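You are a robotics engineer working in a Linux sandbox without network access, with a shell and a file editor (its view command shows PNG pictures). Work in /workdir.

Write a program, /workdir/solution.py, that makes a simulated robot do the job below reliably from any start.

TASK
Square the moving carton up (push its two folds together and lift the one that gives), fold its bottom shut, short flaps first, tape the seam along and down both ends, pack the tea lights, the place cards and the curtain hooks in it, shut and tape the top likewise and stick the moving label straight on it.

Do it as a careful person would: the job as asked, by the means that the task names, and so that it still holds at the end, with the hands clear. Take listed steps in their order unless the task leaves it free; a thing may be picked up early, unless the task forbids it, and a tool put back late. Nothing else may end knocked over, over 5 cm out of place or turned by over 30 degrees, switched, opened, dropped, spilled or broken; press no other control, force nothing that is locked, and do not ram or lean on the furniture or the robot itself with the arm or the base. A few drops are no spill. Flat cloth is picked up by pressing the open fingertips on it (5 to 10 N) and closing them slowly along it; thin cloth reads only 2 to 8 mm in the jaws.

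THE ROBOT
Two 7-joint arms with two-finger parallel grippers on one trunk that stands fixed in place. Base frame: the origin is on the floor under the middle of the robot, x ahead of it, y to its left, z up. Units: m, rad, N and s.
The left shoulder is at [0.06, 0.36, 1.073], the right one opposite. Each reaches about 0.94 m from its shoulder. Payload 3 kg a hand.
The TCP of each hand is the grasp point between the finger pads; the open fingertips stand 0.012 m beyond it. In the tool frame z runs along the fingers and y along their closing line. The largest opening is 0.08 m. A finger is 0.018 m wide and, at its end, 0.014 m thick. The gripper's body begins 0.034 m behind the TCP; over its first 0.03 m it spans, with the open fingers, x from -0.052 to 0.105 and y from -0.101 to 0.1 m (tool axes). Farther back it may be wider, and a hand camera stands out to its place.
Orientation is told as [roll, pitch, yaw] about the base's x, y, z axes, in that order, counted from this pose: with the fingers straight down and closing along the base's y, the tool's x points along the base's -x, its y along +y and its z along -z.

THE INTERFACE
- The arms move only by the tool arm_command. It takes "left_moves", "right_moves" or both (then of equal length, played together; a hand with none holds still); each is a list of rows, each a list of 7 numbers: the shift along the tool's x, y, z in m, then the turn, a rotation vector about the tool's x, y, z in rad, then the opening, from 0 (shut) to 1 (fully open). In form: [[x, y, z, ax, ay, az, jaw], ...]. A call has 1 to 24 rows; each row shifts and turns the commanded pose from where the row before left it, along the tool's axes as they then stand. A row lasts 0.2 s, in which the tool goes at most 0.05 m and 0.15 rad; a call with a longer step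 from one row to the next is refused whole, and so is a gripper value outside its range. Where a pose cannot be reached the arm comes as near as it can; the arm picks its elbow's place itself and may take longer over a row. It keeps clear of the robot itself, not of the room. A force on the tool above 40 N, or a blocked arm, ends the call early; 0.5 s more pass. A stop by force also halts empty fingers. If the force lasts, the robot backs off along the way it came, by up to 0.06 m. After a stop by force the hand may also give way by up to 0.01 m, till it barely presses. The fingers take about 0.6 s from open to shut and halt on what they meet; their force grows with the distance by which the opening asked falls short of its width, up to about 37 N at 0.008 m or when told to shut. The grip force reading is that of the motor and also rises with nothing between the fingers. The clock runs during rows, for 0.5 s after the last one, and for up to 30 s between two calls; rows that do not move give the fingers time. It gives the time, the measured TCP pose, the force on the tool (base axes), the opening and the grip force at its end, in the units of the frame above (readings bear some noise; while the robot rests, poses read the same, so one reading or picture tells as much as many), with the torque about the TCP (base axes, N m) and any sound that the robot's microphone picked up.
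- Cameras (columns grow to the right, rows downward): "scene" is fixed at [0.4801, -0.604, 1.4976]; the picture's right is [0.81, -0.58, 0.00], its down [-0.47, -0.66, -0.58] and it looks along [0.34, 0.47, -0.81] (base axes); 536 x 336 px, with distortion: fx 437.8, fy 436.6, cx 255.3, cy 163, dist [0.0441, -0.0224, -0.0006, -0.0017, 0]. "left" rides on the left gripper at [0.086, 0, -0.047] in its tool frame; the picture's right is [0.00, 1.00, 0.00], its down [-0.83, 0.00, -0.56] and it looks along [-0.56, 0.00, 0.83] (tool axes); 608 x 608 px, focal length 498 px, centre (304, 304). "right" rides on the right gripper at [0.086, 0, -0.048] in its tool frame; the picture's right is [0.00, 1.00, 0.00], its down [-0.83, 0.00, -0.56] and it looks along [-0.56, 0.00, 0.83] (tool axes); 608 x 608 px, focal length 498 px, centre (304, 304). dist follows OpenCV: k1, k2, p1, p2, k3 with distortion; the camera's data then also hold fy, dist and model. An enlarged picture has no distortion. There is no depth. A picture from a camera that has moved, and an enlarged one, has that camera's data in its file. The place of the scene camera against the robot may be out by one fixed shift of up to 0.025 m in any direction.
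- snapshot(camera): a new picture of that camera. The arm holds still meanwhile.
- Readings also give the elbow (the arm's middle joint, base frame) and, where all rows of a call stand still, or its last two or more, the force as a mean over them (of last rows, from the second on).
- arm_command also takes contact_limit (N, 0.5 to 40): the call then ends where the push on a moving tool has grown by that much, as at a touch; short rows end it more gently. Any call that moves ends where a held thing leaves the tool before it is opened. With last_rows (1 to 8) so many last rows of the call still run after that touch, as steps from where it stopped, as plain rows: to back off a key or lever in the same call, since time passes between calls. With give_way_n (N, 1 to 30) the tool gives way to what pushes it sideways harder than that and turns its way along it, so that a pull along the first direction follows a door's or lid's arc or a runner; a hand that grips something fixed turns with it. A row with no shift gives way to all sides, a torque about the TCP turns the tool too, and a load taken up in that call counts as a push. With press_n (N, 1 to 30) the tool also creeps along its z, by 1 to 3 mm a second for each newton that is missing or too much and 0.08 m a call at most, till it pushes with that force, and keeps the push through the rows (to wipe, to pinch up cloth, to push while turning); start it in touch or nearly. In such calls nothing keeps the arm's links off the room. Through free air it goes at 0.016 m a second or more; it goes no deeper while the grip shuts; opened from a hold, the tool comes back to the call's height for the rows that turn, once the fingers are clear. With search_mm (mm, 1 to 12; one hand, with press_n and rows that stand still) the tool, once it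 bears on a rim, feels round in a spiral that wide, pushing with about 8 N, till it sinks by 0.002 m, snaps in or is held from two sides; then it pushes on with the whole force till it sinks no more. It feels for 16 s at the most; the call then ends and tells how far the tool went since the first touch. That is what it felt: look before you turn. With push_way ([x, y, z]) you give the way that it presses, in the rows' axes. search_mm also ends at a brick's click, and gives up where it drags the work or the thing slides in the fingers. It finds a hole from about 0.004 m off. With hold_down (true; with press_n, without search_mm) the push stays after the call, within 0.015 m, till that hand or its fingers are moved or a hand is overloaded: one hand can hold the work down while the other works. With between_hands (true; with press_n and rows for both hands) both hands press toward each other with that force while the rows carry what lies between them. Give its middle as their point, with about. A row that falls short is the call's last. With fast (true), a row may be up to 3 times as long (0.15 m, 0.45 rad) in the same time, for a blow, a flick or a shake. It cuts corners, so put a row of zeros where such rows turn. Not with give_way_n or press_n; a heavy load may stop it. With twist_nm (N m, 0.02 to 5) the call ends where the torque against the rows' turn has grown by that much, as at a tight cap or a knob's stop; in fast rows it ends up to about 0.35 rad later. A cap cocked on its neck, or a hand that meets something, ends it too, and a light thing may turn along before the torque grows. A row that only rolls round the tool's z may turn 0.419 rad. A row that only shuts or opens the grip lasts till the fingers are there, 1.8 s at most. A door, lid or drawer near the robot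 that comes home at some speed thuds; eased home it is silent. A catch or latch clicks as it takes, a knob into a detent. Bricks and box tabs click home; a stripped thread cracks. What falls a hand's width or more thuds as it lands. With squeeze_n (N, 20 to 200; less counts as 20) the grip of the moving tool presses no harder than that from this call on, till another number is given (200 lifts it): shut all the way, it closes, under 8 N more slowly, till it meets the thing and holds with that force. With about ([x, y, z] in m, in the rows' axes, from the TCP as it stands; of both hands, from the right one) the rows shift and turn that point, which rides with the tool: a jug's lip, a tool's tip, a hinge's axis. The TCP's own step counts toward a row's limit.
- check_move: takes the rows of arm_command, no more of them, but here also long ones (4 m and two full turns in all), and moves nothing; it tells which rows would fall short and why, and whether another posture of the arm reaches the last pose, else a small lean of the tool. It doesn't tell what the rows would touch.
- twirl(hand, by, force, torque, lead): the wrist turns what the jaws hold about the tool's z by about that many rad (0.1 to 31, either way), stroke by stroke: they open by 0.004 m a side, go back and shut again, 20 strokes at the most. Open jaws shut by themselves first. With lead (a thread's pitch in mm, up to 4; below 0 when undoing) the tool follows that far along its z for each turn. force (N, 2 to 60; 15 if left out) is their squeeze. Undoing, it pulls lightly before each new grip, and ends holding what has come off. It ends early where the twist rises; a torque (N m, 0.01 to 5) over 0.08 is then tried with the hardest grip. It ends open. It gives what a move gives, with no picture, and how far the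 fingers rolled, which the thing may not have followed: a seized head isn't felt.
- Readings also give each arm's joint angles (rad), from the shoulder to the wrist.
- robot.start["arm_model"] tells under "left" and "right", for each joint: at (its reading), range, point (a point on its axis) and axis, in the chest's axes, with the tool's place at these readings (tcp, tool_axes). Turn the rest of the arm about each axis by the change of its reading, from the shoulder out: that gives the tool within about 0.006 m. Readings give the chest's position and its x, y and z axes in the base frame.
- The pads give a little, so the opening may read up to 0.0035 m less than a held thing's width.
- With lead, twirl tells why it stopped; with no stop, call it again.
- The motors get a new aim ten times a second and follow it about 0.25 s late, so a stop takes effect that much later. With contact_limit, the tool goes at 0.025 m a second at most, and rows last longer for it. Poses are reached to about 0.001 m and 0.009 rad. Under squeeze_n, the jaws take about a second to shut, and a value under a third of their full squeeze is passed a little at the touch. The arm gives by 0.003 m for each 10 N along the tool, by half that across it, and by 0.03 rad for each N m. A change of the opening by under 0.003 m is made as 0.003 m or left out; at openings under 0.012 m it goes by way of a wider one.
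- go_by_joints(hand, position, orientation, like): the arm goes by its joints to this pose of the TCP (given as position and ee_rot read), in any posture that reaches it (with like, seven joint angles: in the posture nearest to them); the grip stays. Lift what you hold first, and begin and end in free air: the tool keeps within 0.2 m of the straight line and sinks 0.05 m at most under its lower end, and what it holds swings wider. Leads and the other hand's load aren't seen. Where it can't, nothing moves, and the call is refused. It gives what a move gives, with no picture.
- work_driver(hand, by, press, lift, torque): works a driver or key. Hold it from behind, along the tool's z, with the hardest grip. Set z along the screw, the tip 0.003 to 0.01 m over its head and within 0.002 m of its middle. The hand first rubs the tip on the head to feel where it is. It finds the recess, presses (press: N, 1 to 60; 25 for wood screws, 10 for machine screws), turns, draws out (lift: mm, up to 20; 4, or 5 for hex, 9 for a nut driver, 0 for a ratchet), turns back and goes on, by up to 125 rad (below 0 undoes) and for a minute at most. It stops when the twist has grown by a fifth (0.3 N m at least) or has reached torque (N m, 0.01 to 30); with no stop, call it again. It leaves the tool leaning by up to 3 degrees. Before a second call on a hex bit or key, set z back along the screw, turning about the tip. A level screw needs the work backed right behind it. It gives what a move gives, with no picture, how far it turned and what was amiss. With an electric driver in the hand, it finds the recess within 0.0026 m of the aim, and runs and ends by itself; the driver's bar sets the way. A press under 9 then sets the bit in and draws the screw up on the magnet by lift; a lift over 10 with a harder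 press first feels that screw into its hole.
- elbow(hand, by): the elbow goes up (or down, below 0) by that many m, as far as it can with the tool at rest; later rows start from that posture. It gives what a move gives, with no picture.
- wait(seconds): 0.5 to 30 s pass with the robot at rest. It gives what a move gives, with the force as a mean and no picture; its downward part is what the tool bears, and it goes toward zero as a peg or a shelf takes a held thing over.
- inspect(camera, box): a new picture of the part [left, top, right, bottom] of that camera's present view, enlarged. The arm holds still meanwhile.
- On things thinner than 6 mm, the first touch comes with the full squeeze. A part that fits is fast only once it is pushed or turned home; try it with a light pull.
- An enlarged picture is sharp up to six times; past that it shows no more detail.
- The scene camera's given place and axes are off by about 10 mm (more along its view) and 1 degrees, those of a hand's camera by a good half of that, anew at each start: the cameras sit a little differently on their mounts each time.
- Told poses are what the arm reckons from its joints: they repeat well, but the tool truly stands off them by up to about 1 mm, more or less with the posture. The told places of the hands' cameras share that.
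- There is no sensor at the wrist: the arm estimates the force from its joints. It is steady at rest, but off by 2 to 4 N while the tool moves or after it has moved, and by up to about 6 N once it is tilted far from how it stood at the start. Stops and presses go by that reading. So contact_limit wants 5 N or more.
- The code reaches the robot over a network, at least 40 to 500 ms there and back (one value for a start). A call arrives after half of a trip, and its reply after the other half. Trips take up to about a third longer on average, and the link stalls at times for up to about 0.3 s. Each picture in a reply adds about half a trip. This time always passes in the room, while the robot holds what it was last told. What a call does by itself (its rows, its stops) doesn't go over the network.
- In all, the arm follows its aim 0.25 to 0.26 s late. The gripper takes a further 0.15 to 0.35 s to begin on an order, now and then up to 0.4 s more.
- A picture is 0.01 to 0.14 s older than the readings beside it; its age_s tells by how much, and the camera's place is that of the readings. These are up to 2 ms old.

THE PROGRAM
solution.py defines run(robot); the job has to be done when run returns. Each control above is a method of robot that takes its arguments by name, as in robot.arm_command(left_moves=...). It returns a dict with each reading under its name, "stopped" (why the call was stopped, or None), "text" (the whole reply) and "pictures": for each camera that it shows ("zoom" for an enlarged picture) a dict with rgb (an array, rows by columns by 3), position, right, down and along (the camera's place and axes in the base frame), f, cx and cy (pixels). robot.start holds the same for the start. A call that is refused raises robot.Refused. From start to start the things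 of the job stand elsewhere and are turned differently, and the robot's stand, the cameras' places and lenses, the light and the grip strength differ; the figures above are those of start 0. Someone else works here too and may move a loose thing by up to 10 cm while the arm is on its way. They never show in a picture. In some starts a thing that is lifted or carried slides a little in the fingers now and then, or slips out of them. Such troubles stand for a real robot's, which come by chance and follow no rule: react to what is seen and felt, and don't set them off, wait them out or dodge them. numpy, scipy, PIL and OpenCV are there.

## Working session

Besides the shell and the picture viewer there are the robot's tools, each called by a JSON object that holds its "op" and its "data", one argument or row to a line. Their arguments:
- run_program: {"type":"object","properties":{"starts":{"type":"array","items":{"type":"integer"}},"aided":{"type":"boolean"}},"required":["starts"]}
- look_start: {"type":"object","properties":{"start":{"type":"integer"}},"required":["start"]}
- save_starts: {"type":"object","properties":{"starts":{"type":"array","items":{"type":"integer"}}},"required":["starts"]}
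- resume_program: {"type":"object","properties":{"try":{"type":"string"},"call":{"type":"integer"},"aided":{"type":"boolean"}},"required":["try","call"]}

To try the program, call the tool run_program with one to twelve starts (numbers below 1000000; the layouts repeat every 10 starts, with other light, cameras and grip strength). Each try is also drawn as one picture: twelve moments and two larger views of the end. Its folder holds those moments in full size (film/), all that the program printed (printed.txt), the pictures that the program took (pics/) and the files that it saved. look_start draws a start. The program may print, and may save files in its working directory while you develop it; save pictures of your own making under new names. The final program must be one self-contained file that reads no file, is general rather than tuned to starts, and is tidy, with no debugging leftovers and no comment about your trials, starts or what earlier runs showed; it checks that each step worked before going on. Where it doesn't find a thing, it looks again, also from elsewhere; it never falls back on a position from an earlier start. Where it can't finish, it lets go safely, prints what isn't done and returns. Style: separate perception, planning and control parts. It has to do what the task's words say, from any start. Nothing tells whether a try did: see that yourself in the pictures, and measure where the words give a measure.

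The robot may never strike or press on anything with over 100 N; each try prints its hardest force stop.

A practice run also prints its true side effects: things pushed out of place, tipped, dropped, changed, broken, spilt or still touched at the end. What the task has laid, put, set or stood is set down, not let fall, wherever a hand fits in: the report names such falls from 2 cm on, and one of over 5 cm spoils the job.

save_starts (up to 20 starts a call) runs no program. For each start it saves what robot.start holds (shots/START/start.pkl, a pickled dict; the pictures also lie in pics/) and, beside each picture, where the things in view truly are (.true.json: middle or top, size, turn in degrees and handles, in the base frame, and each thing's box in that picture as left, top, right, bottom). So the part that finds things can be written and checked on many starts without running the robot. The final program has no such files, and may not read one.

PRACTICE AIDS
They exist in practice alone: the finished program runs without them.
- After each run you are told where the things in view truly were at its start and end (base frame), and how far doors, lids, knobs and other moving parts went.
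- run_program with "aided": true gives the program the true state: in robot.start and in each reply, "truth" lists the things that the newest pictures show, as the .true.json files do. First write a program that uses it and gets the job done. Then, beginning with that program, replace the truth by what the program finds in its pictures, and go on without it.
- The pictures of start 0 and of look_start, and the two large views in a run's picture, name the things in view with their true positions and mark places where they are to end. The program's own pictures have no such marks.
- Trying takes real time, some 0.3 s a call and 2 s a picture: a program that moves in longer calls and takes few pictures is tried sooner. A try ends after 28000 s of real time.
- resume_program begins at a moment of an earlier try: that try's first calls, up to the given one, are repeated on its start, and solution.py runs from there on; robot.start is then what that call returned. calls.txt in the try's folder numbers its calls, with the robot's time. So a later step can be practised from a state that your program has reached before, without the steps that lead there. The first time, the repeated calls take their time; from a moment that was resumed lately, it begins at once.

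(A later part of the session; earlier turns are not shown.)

```bash
cd /workdir; ls dev dev/src; wc -l dev/src/*; cat dev/src/4_job.py
```

```text
dev:
aid.py
base0.py
build.py
cal
cf.py
e1.py
e2.py
e3.py
e4.py
ed.py
fin.py
ik.py
kin.py
lay.py
lib1.py
lib2.py
lint.py
mont.py
off.py
old_views.py
rec.py
scn.py
show.py
src
src_080
src_085
sv.py
t1.py
t10.py
t11.py
t12.py
t13.py
t14.py
t15.py
t16.py
t17.py
t18.py
t19.py
t2.py
t20.py
t21.py
t22.py
t23.py
t24.py
t25.py
t26.py
t27.py
t28.py
t29.py
t3.py
t30.py
t31.py
t32.py
t33.py
t34.py
t35.py
t36.py
t37.py
t38.py
t39.py
t4.py
t40.py
t41.py
t42.py
t43.py
t44.py
t45.py
t5.py
t6.py
t7.py
t8.py
t9.py
util.py
x1.py
x2.py
x3.py
x4.py
x5.py
x6.py

dev/src:
0a_geometry.py
0b_models.py
1a_views.py
1b_finders.py
2_planning.py
3_control.py
4_job.py
  139 dev/src/0a_geometry.py
  129 dev/src/0b_models.py
  265 dev/src/1a_views.py
  259 dev/src/1b_finders.py
  419 dev/src/2_planning.py
  151 dev/src/3_control.py
  586 dev/src/4_job.py
 1948 total
# ---------------------------------------------------------------------------
# The job
# ---------------------------------------------------------------------------

# Viewpoints (target, azimuth, pitch, distance) that cover the table between them.
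SURVEY = [{'left': ((0.76, 0.10, 0.76), 0, 58, 0.52), 'right': ((0.76, -0.42, 0.76), -35, 55, 0.48)},
          {'left': ((0.76, 0.12, 0.76), 40, 55, 0.45), 'right': ((0.78, -0.34, 0.76), 0, 56, 0.55)},
          {'left': ((0.70, 0.13, 0.76), 0, 60, 0.29), 'right': ((0.80, -0.50, 0.76), 0, 60, 0.29)},
          {'left': ((0.74, 0.02, 0.76), -50, 70, 0.46), 'right': ((0.74, -0.25, 0.76), 50, 70, 0.48)},
          {'left': ((0.86, -0.05, 0.80), -20, 45, 0.52), 'right': ((0.86, -0.28, 0.80), 20, 45, 0.52)},
          {'left': ((0.78, -0.05, 0.76), -55, 44, 0.55), 'right': ((0.78, -0.25, 0.76), 55, 44, 0.55)}]
LOOKOUTS = (55, 47), (35, 55), (70, 55)  # azimuth and pitch
ASIDE = shift(0.45, 0.5, 1.15) @ down(-X)
SAFE_HEIGHT = TABLE + 0.32
SPLAYED = {LEFT: -28, RIGHT: -28}
SHUT = dict.fromkeys(FLAPS, 90)
SETTING_TIME = 20  # s: a fold that is held springs back less
ATTEMPTS = 4


def ensure(condition, complaint):
    if not condition:
        raise Trouble(complaint)


class Job:
    """The steps of the job. Each checks its outcome and can be begun again after a mishap."""

    def __init__(self, robot):
        self.arms = Arms(robot)
        self.mount = {hand: np.eye(4) for hand in HANDS}
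        self.scene = self.flat = self.carton = None
        self.work = self.standing_spot = self.gun_home = self.gun_aside = None
        self.gun_grip = GUN_GRIP
        self.taken = {}  # for each hand that holds a thing, the pose at which it can put it back
        self.packed = {}  # the packs in the carton and their sizes as they lie
        self.failures = 0

    def steps(self):
        def closing(side):
            return [(f'fold the far short {side} flap', partial(self.crease, FAR)),
                    (f'fold the near short {side} flap', partial(self.crease, NEAR)),
                    (f'catch the short {side} flaps under a long one', self.tuck_short_flaps),
                    (f'fold the long {side} flaps', self.fold_long_flaps),
                    (f'tape the {side}', self.tape)]

        return [('look round', self.survey),
                ('make room for the carton', self.make_room),
                ('square the carton up', self.square_up),
                ('bring the carton to the working place', partial(self.keep_at_work, 0.012)),
                *closing('bottom'),
                ('lay the tape gun aside', lambda: self.lay_gun(self.gun_aside)),
                ('turn the carton over', self.turn_over),
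                ('spread the long flaps', self.splay),
                *((f'pack the {name}', partial(self.pack, name)) for name in PACK_SIZES),
                *closing('top'),
                ('put the tape gun back', lambda: self.lay_gun(self.gun_home)),
                ('stick the label on', self.label)]

    def do(self):
        steps = self.steps()
        for index, (name, step) in enumerate(steps):
            if not self.persist(name, step):
                self.recover(keep_label=False)
                print('Not done:', '; '.join(name for name, _ in steps[index:]))
                return
        print('The carton is packed, taped and labelled.')

    def persist(self, name, step):
        """Do a step, going back to a safe start after each mishap; tell whether it worked."""
        self.failures = 0
        while self.failures < ATTEMPTS:
            try:
                if self.failures:
                    self.recover()
                    if self.carton:
                        self.see_carton()
                step()
                return True
            except Trouble as trouble:
                print(f'Could not {name}: {trouble}')
                self.failures += 1
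        return False

    def recover(self, keep_label=True):
        """Bring both hands clear of everything and put back what they still hold."""
        arms = self.arms
        for hand in HANDS:
            with suppress(Trouble):
                if hand not in self.taken:
                    arms.grip(hand, np.clip((arms.gap(hand) + 0.016) / OPENING, arms.jaw[hand], 1))
                    arms.move(**{hand: arms.aim[hand] @ shift(z=-0.025)}, speed=0.01, slack=0.05)
        for hand in HANDS:
            with suppress(Trouble):
                lift = max(SAFE_HEIGHT - arms.aim[hand][2, 3], 0)
                arms.move(**{hand: raised(arms.aim[hand], lift)}, speed=0.02, slack=0.05)
        for hand, pose in list(self.taken.items()):
            with suppress(Trouble):
                if arms.gap(hand) < LABEL_GAP:
                    del self.taken[hand]
                elif arms.gap(hand) > 0.005 or not keep_label:
                    self.set_down(hand, pose)

    # -- looking

    def look(self, *hands, scale=1.0):
        state = {hand: (self.arms.pose(hand), self.arms.gap(hand)) for hand in HANDS}
        return [View(self.arms.picture(hand), hand, state, self.mount[hand], scale) for hand in hands or HANDS]

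    def seek(self, finder, target, hands=HANDS):
        """Look for a thing from one lookout after another, till the finder finds it."""
        for lookout in LOOKOUTS:
            for hand in hands[::-1]:
                self.arms.swing(hand, vantage(hand, target, *lookout))
            try:
                return finder(self.look(*hands))
            except NotSeen:
                if lookout == LOOKOUTS[-1]:
                    raise

    def at_work(self, finder, hands=HANDS):
        return self.seek(finder, place(self.work) + 0.14 * Z, hands)

    def see_carton(self, flaps=None):
        """Find the carton again, some of its flaps being expected at new angles."""
        self.carton = self.at_work(partial(find_carton, guess=self.carton.folded(flaps or {})))
        return self.carton

    def glance(self, held_flaps):
        """Find the carton's place again with the left camera, while the right hand is at work."""
        found = self.at_work(partial(find_carton, guess=self.carton.folded(held_flaps)), ['left'])
        self.carton = replace(found, upper=self.carton.upper)

    def survey(self):
        views = []
        for spots in SURVEY:
            self.arms.together([{hand: viewpoint(target, azimuth - 5 * SIDE[hand] * self.failures, pitch, distance)
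                                 for hand, (target, azimuth, pitch, distance) in spots.items()}], hold=1)
            views += self.look()
        self.mount, self.scene, self.flat = find_all(views)
        self.work = plan_work_place(self.scene)
        self.standing_spot = plan_standing_spot(self.work, self.scene)

    # -- taking and setting down

    def take(self, hand, name, least, most):
        """Shut the fingers on a thing whose thickness lies between two bounds."""
        ensure(least <= self.arms.grip(hand, 0.0) <= most, f'the fingers missed the {name}')
        self.taken[hand] = self.arms.aim[hand]

    def let_go(self, hand, room=0.02):
        self.arms.grip(hand, min((self.arms.gap(hand) + room) / OPENING, 1))
        del self.taken[hand]

    def set_down(self, hand, pose):
        arms = self.arms
        above = raised(pose, np.clip(arms.aim[hand][2, 3] - pose[2, 3], 0.02, 0.26))
        way = turning_way(hand, arms.aim[hand], above) if arms.aim[hand][2, 2] < -0.7 else [above]
        arms.move(**{hand: [*way, raised(pose, 0.02)]}, speed=0.025, turn_speed=6)
        arms.move(**{hand: raised(pose, -0.002)}, speed=0.005, hold=1, contact_limit=10)
        self.let_go(hand)
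        arms.move(**{hand: raised(pose, 0.2)}, slack=0.02)

    # -- squaring up

    def see_flat(self):
        self.flat = self.seek(lambda views: find(views, 'flat carton', self.flat, 0.12, 20), place(self.flat))

    def drag_flat(self, goal):
        arms, press = self.arms, shift(z=0.014) @ down(-X)
        arms.move(right=[raised(self.flat @ press, 0.15), raised(self.flat @ press, 0.02)], jaws={'right': 1.0})
        arms.move(right=self.flat @ press, speed=0.005, hold=6, press_n=8)
        held = inv(self.flat) @ arms.aim['right']
        arms.move(right=goal @ held, speed=0.008, turn_speed=2.5, press_n=8)
        arms.move(right=raised(arms.aim['right'], 0.15))
        self.flat = goal

    def make_room(self):
        """Slide the gun aside and the flat carton to where both hands get at its folds."""
        self.see_flat()
        goal = plan_flat_place(self.flat, self.scene)
        self.gun_aside = plan_gun_place(self.scene, [self.flat, goal], self.standing_spot, self.work)
        if apart(self.gun_aside, self.scene.gun)[0] > 0.005:
            self.lay_gun(self.gun_aside, 0.004)
            self.see_flat()
        for _ in range(3):
            if min(flat_margins(self.flat, self.scene)) > -0.007:
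                return
            self.drag_flat(goal)
            self.see_flat()
        ensure(min(flat_margins(self.flat, self.scene)) > -0.012, 'the hands would not get at the folds')

    def pinch_flat(self):
        """Push the two folds together and lift the one that gives."""
        arms, flat, wide = self.arms, self.flat, FLAT_WIDTH + 0.011
        arms.together([flat_grip(flat, wide + 0.01, height=0.14), flat_grip(flat, wide, height=0.016)],
                      jaws={'left': 0.6, 'right': 0.0}, hold=3)
        arms.trim()
        found = find(self.look(scale=0.5), 'flat carton', flat, 0.01, 3, least=0.4)
        ensure(apart(found, flat)[0] < 0.01, 'it has been moved')
        arms.lower(**flat_grip(flat, wide))
        arms.together([flat_grip(flat, SQUEEZED)], speed=0.003)
        arms.require_squeeze(7)
        arms.together([flat_grip(flat, PINCHED, lift=0.085)], speed=0.003)

    def open_and_stand(self):
        """Open the pinched carton past square, lift it, roll it onto its flaps and set it down."""
        arms, flat, spot = self.arms, self.flat, self.standing_spot
        path = [rocking_grip(flat, *station) for station in OPENING_STATIONS]
        for part in (path[:5], path[5:8], path[8:]):
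            arms.together(part, speed=0.008, turn_speed=3, hold=1)
        arms.require_squeeze(5)
        firm = diagonal(OVERFOLD) - FIRM
        middle = flat @ shift(y=np.mean([apply(inv(flat), place(pose))[1] for pose in path[-1].values()]))
        arms.together([level_grip(middle, 0.2, firm, 0)], speed=0.008, turn_speed=3)
        arms.together([level_grip(spot, ROLLING_HEIGHT, firm, 0)], speed=0.015, turn_speed=4)
        arms.together([level_grip(spot, ROLLING_HEIGHT, firm, roll) for roll in span(10, 90, 10)], turn_speed=5)
        arms.together([level_grip(spot, STANDING + 0.003, firm)], speed=0.012, hold=2)
        self.carton = Carton(spot @ shift(z=STANDING) @ rz(51), corner=100)
        arms.together([level_grip(spot, STANDING + 0.001, RELEASED)], speed=0.008, hold=2)
        arms.together([level_grip(spot, STANDING + 0.06, RELEASED + 0.01),
                       level_grip(spot, STANDING + 0.2, RELEASED + 0.03, 60)], slack=0.05)

    def square_up(self):
        if self.carton is None:
            if self.failures:
                self.make_room()
            self.pinch_flat()
            self.open_and_stand()
        ensure(abs(self.see_carton().corner - 90) < 20, 'it does not stay square')

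    def keep_at_work(self, slack):
        """If the carton stands off the working place, slide it there by its right flap."""
        arms = self.arms
        goal = raised(self.work, self.carton.pose[2, 3] - TABLE)
        for slides_left in (3, 2, 1, 0):
            carton = self.carton
            distance, angle = apart(carton.pose, goal)
            if distance < slack and angle < 300 * slack:
                return
            ensure(slides_left, 'the carton does not stay at the working place')
            grip = carton.flap_box(RIGHT).pose @ shift(z=0.015) @ down(-X)
            arms.move(right=[grip @ shift(z=-0.09), grip], jaws={'right': 0.5})
            arms.grip('right', 0.0)
            held = inv(carton.pose) @ grip
            arms.move(right=[between(carton.pose, goal, share) @ held for share in span(0, 1, 0.15)],
                      speed=0.015, turn_speed=4.5, hold=2)
            self.carton = replace(carton, pose=goal)
            arms.grip('right', 0.5)
            arms.move(right=arms.aim['right'] @ shift(z=-0.1))
            self.see_carton()

    # -- flaps

    def crease(self, flap):
        approach, arc = crease_path(self.carton, flap)
        self.arms.move(right=approach, jaws={'right': 0.0})
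        self.arms.move(right=arc, speed=0.008)
        self.arms.wait(SETTING_TIME)
        self.arms.move(right=raised(arc[-1], 0.15), speed=0.025)
        ensure(self.see_carton({flap: 59}).upper[flap] > 45, 'it stands up again')

    def tuck_short_flaps(self):
        """Hold the short flaps down and catch them under the left long flap."""
        self.keep_at_work(0.025)
        arms, face = self.arms, self.carton.face
        arms.move(right=[short_flap_hold(face, 0.15), short_flap_hold(face, 0.06)], jaws={'right': 1.0})
        arms.move(right=short_flap_hold(face), speed=0.008, hold=2)
        self.glance({NEAR: 90, FAR: 90})
        face = self.carton.face
        approach = beside_long_flap(face, 'left')
        push = [long_flap_push(face, 'left', angle) for angle in span(self.carton.upper[LEFT] - 10, 75, 5)]
        arms.move(left=approach, jaws={'left': 0.0})
        arms.move(left=push, speed=0.008)
        arms.wait(SETTING_TIME)
        arms.move(left=[long_flap_push(face, 'left', angle) for angle in (45, 20)] + approach[::-1], speed=0.02)
        arms.move(right=[fingertips(face, 0, -0.015, 0.03, -27), fingertips(face, 0, -0.025, 0.15, -27)], speed=0.02)
        ensure(self.see_carton({NEAR: 86, FAR: 86, LEFT: 38}).upper[LEFT] > 25, 'the long flap stands up again')

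    def fold_long_flaps(self):
        """Press the left long flap flat, which holds the carton, and push the right one over."""
        if self.carton.upper[RIGHT] < 20:
            self.keep_at_work(0.02)
        arms, face, (left, right) = self.arms, self.carton.face, self.carton.upper[LEFT:]
< truncated lines 383-399 >
...g the table if it is not where it was."""
        def close_up():
            gun = self.scene.gun
            self.arms.swing('right', viewpoint(apply(gun, (-0.05, -0.13, 0)), heading(gun) + 90, 58, 0.36))
            return find(self.look('right'), 'tape gun', gun, 0.12, 30)

        self.arms.grip('right', 0.8)
        try:
            self.scene.gun = close_up()
        except NotSeen:
            hub = apply(self.scene.gun, (*ROLL_CENTRE, 0))
            self.scene.gun = self.seek(lambda views: find_stray_gun(views, hub), hub, ['right'])
            self.scene.gun = close_up()

    def take_gun(self):
        arms, grip = self.arms, self.scene.gun @ GUN_GRIP
        arms.move(right=[raised(grip, 0.15), raised(grip, 0.05)])
        arms.lower(right=grip)
        self.take('right', 'tape gun', 0.019, 0.025)
        self.gun_grip = GUN_GRIP
        if self.gun_home is None:
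            self.gun_home = self.scene.gun
        arms.move(right=raised(grip, 0.02), speed=0.005)

    def lay_gun(self, goal, slack=0.02):
        """Lay the gun down at a place, from the hand or from where it lies."""
        def lies_within(limit):
            self.see_gun()
            distance, angle = apart(self.scene.gun @ GUN_GRIP, goal @ GUN_GRIP)
            return distance < limit and angle < 10

        if 'right' not in self.taken:
            if lies_within(slack):
                return
            self.take_gun()
        self.scene.gun = goal
        self.set_down('right', goal @ self.gun_grip)
        ensure(lies_within(0.02), 'it does not lie in its place')

    def gun(self, *station):
        return gun_at(self.carton.face, *station) @ self.gun_grip

    def check_gun_grip(self):
        """Look from the left at how the gun sits in the right hand, and allow for a slide."""
        arms = self.arms
        arms.grip('left', 1.0)
        arms.swing('left', viewpoint(apply(self.carton.face, (0.08, 0, 0.11)), -42, 29, 0.42))
        expected = arms.pose('right') @ inv(GUN_GRIP)
        found = find_held_gun(self.look('left'), expected)
        distance, angle = apart(found, expected)
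        if distance > 0.0035:
            self.gun_grip = inv(found) @ arms.pose('right')
            self.taken['right'] = self.scene.gun @ self.gun_grip
        ensure(apart(self.gun_grip, GUN_GRIP)[0] < 0.015 and angle < 12, 'the gun has slid too far in the fingers')

    # -- taping

    def roll_tape(self, station, way, hold=2):
        goal = self.gun(*station)
        way = unit(way) @ self.carton.pose[:3, :3].T @ self.arms.aim['right'][:3, :3]
        self.arms.move(right=goal, speed=0.003, turn_speed=1.5, hold=hold, press_n=6, push_way=way.tolist())

    def start_tape(self):
        """While the left hand holds the long flaps shut, roll the tape up the far end and onto the seam."""
        arms, face = self.arms, self.carton.face
        first = min(*self.carton.upper[LEFT:], 42)
        arms.move(left=[shift(y=0.08) @ long_flap_hold(face, first, 0.07)[0], long_flap_hold(face, first, 0.05),
                        long_flap_hold(face, first, 0.012)])
        arms.move(left=[long_flap_hold(face, angle) for angle in span(first, 90, 8)] + [long_flap_hold(face, 90, -0.008)],
                  speed=0.005, hold=2)
        arms.listen()
        arms.move(right=[self.gun(*station) for station in TAPE_APPROACH], speed=0.02, hold=2)
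        self.roll_tape(TAPE_START, -X, hold=6)
        for stroke in TAPE_FAR_END:
            self.roll_tape(*stroke)
        arms.move(left=[long_flap_hold(face, 90, 0.05), shift(y=0.1) @ long_flap_hold(face, 90, 0.12)[0]], speed=0.03)

    def finish_tape(self):
        """While the left hand holds the carton, roll the tape along the seam and down the near end, and part it."""
        arms, face = self.arms, self.carton.face
        arms.move(left=[shift(y=0.08) @ side_hold(face, 0.1), side_hold(face, 0.02)], jaws={'left': 1.0})
        arms.move(left=side_hold(face, -0.004), speed=0.005, hold=2)
        for stroke in TAPE_NEAR_END:
            self.roll_tape(*stroke)
        arms.move(right=[self.gun(*station) for station in TAPE_PARTING], speed=0.012, hold=2)
        ensure('snap' in arms.listen(), 'the tape did not part')
        arms.move(left=[side_hold(face, 0.03), shift(y=0.08) @ side_hold(face, 0.1)])

    def tape(self):
        arms = self.arms
        self.see_gun()
        self.take_gun()
        arms.move(right=raised(arms.aim['right'], 0.18), speed=0.025)
        arms.move(right=[shift(y=-0.15) @ self.gun(0.08, 0.12, 40), self.gun(END + 0.012, 0.08, 75),
                         self.gun(END + 0.012, 0.08, UPRIGHT)], speed=0.03, turn_speed=6, hold=1)
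        self.check_gun_grip()
        self.glance({})
        self.start_tape()
        with suppress(NotSeen):
            self.glance(SHUT)
        self.finish_tape()
        self.carton = self.carton.folded(SHUT)
        self.glance({})
        self.at_work(lambda views: find(views, 'tape', self.carton.top, 0.012, 2), ['left'])
        arms.move(right=shift(y=-0.2) @ self.gun(0.0, 0.06, 40), speed=0.03)

    # -- turning over

    def roll_twice(self):
        """Two quarter turns between both hands; the carton rests on its end in between."""
        arms, work, tight = self.arms, self.work, -0.006
        ground = self.carton.pose @ shift(z=-STANDING)
        arms.together([wall_grip(ground, 0, *offsets) for offsets in ((0.1, 0.04), (0, 0.03), (0, 0.008))],
                      jaws=dict.fromkeys(HANDS, 0.5))
        arms.together([wall_grip(ground, 0, 0, tight)], speed=0.005, hold=2)
        arms.require_squeeze(7)
        arms.together([wall_grip(ground, 0, 0.012, tight), wall_grip(work, 0, 0.012, tight)], speed=0.01)
        arms.together([wall_grip(work, roll, 0.012, tight) for roll in span(10, 90, 10)] + [wall_grip(work, 90, 0, tight)],
                      speed=0.01, turn_speed=6, hold=2)
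        arms.together([wall_grip(work, 90, 0, 0.012)], speed=0.01)
        arms.together([wall_grip(work, 90, 0, 0.012, True)])
        arms.together([wall_grip(work, 90, 0, tight, True)], speed=0.005, hold=2)
        arms.require_squeeze(7)
        arms.together([wall_grip(work, roll, 0.012, tight, True) for roll in span(90, 180, 10)], speed=0.01, turn_speed=6)
        self.carton = Carton(work @ shift(z=CLOSED), self.carton.corner, lower=self.carton.upper)
        arms.together([wall_grip(work, 180, 0, tight, True)], speed=0.005, hold=2)
        arms.together([wall_grip(work, 180, 0, 0.02, True)], speed=0.01)
        arms.together([wall_grip(work, 180, 0.18, 0.04, True)])

    def turn_over(self):
        if not any(self.see_carton().lower):
            self.roll_twice()
            self.see_carton()

    # -- packing

    def splay(self):
        """Bend the long flaps outward, so that the hand fits into the carton."""
        self.bring_near('tea lights')
        arms, face = self.arms, self.see_carton().face
        arms.together([splay_grip(face, *spot) for spot in ((0.1, 0.16), (0.055, 0.11), (0.055, 0.06))],
                      jaws=dict.fromkeys(HANDS, 0.0))
        arms.together([splay_grip(face, *spot) for spot in ((0.08, 0.06), (0.10, 0.056), (0.115, 0.048), (0.128, 0.036))],
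                      speed=0.01, hold=2)
        arms.together([splay_grip(face, 0.10, 0.06), splay_grip(face, 0.10, 0.16)], speed=0.02)
        ensure(max(self.see_carton(SPLAYED).upper[LEFT:]) < -15, 'they spring back')

    def see_packs(self, wanted):
        """Find the wanted pack again, and the others as far as they show."""
        packs, board, others = self.scene.packs, self.scene.board, [feeder_box(self.scene.label), *self.carton.boxes()]

        def near_their_places(views):
            for name in packs.keys() - {wanted}:
                with suppress(NotSeen):
                    packs[name] = find_pack(views, name, packs[name], 0.12, 90, others)
            return find_pack(views, wanted, packs[wanted], 0.12, 90, others)

        middle = apply(board.pose, (-0.09, 0, 0))
        try:
            packs[wanted] = self.seek(near_their_places, middle, ['left'])
        except NotSeen:
            middle = (middle + place(self.work)) / 2
            packs[wanted] = self.seek(lambda views: find_stray_pack(views, wanted, middle, board, others), middle)

    def grasp_for(self, hand, name, carton=None):
        obstacles = self.scene.obstacles(without=name) + (carton or self.carton).boxes()
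        if hand == 'right':
            return plan_grasp(hand, self.scene.packs[name], obstacles, (PACK_LEAN,))
        return plan_grasp(hand, self.scene.packs[name], obstacles, (0, 15, -15, 25, -25), (0, 8, -8))

    def pick(self, hand, name):
        """Take a pack, after a look from close above, and make sure that it sits in the middle of the grip."""
        def grasp():
            pose = self.grasp_for(hand, name)
            ensure(pose is not None, f'the {hand} hand cannot get at the {name}')
            return pose

        arms, pose = self.arms, grasp()
        if hand == 'right':
            arms.swing('left', ASIDE)
        else:
            arms.swing('right', vantage('right', place(self.work) + 0.14 * Z, *LOOKOUTS[0]))
        arms.swing(hand, raised(pose, 0.22))
        arms.move(**{hand: raised(pose, 0.085)}, jaws={hand: 1.0}, hold=1)
        pack = self.scene.packs[name] = find_pack(self.look(hand, scale=0.4), name, self.scene.packs[name], 0.06, 45, ())
        pose, width = grasp(), pack.size[1]
        arms.move(**{hand: (raised(pose, 0.04), (width + 0.02) / OPENING)}, speed=0.015)
        arms.lower(**{hand: pose})
        self.take(hand, name, width - 0.004, width + 0.003)
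        held = find_gripped_pack(self.look(hand, scale=0.25), name, pack)
        ensure(abs(apply(inv(pack.pose), place(held))[0]) < 0.012, f'the {name} are off the middle of the grip')

    def bring_near(self, name):
        """If the right hand cannot take a pack from beside the spread flaps, put it where it can."""
        self.see_packs(name)
        splayed = self.carton.folded(SPLAYED)
        if self.grasp_for('right', name, splayed) is not None:
            return
        hand = 'left' if self.grasp_for('left', name) is not None else 'right'
        self.pick(hand, name)
        pack, grasp = self.scene.packs[name], self.taken[hand]
        goal = plan_relay(hand, pack, grasp, self.scene.board, self.scene.obstacles(without=name)[1:] + splayed.boxes())
        self.arms.move(**{hand: raised(grasp, 0.11)}, speed=0.025)
        self.set_down(hand, goal.pose @ inv(pack.pose) @ grasp)
        self.scene.packs[name] = goal

    def stow(self, name, under):
        arms, size = self.arms, self.scene.packs[name].size
        path = stow_path(self.carton, size, under)
        above = raised(self.taken['right'], path[0][2, 3] - self.taken['right'][2, 3])
        arms.move(right=[above, *turning_way('right', above, path[0])], speed=0.03, turn_speed=6)
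        arms.move(right=path[1:], speed=0.01, turn_speed=4.5, hold=1)
        self.let_go('right', 0.009)
        arms.move(right=[path[-1] @ shift(z=-0.018), *path[-3::-1]], speed=0.015, turn_speed=6)

    def lies_inside(self, name, under):
        """Whether the pack shows in the carton, at its near end or on the pile in its middle."""
        size = self.scene.packs[name].size
        spot = shift(-0.065 if under is None else 0, 0, PLY / 2 - SHORT_HINGE + (under or 0) + size[2] / 2)
        guess = Box(self.carton.pose @ spot @ rz(90), size)
        with suppress(NotSeen):
            return bool(self.at_work(lambda views: find_pack(views, name, guess, 0.07, 90, self.carton.boxes())))
        return False

    def pack(self, name):
        """The first pack goes to the near end; the others are piled up in the middle, where the hand fits."""
        under = sum(size[2] - 0.002 for size in list(self.packed.values())[1:]) if self.packed else None
        if not (self.failures and self.lies_inside(name, under)):
            self.bring_near(name)
            self.pick('right', name)
            self.stow(name, under)
            self.see_carton()
            ensure(self.lies_inside(name, under), 'they do not show in the carton')
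        self.packed[name] = self.scene.packs.pop(name).size

    # -- labelling

    def peel_label(self):
        arms = self.arms
        arms.move(left=viewpoint(place(self.scene.label), -20 - 10 * self.failures, 46, 0.3), jaws={'left': 1.0}, hold=1)
        self.scene.label = find(self.look('left', scale=0.7), 'label', self.scene.label, 0.1, 25)
        end = self.scene.label @ shift(-LABEL_SIZE[0] / 2)
        arms.move(left=[label_grip(end, -0.025, 0.1), label_grip(end, -0.025, 0)], jaws={'left': 0.35})
        arms.move(left=label_grip(end, 0.011, 0), speed=0.01)
        arms.move(left=(label_grip(end, 0.011, 0.006), 0.0), speed=0.002)
        self.take('left', 'label', LABEL_GAP, 0.012)
        arms.move(left=label_grip(end, 0.068, 0.115, 48), speed=0.005)
        arms.move(left=label_grip(end, 0.0, 0.2), speed=0.025)
        ensure(arms.gap('left') >= LABEL_GAP, 'the label is not between the fingers')

    def lay_label(self, surface):
        """Lay the label's free end down, pin it with the right hand and let the other end go."""
        arms = self.arms
        arms.move(left=[label_grip(surface, 0.006, 0.14), label_grip(surface, 0.006, 0.095)], speed=0.025, hold=2)
        arms.swing('right', label_dab(surface @ shift(y=-0.2), 0.05, 0.1))
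        arms.move(left=[label_grip(surface, *spot) for spot in LABEL_LAYING], speed=0.005, hold=2)
        arms.move(right=[label_dab(surface, 0.05, 0.05), label_dab(surface, 0.03, 0.01)], jaws={'right': 0.4}, speed=0.03)
        arms.move(right=label_dab(surface, 0.03, -0.004), speed=0.004, hold=2)
        del self.taken['left']
        arms.move(left=[(label_grip(surface, -0.037, 0.026), 0.1), (label_grip(surface, -0.036, 0.03), 0.2)],
                  speed=0.005, hold=3)
        arms.move(left=label_grip(surface, -0.065, 0.03), speed=0.003)
        arms.move(left=[shift(y=0.15) @ label_grip(surface, -0.065, 0.04), shift(y=0.22) @ label_grip(surface, -0.065, 0.14)],
                  speed=0.03)
        arms.swing('left', ASIDE)

    def press_label(self, surface):
        arms = self.arms
        for x in (0.045, 0.015, -0.015, -0.045):
            arms.move(right=[raised(arms.aim['right'], 0.012), label_dab(surface, x, 0.008)], speed=0.015)
            arms.move(right=label_dab(surface, x, -0.004), speed=0.004, hold=1)
        arms.move(right=raised(arms.aim['right'], 0.15))

    def label(self):
        surface = self.see_carton().top @ shift(y=0.04)
        if 'left' not in self.taken:
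            self.peel_label()
        self.lay_label(surface)
        self.press_label(surface)
        stuck = self.at_work(lambda views: find(views, 'label', surface, 0.04, 20))
        if apart(stuck, surface)[1] > 5:
            print('The label is not quite straight.')


def run(robot):
    Job(robot).do()
```

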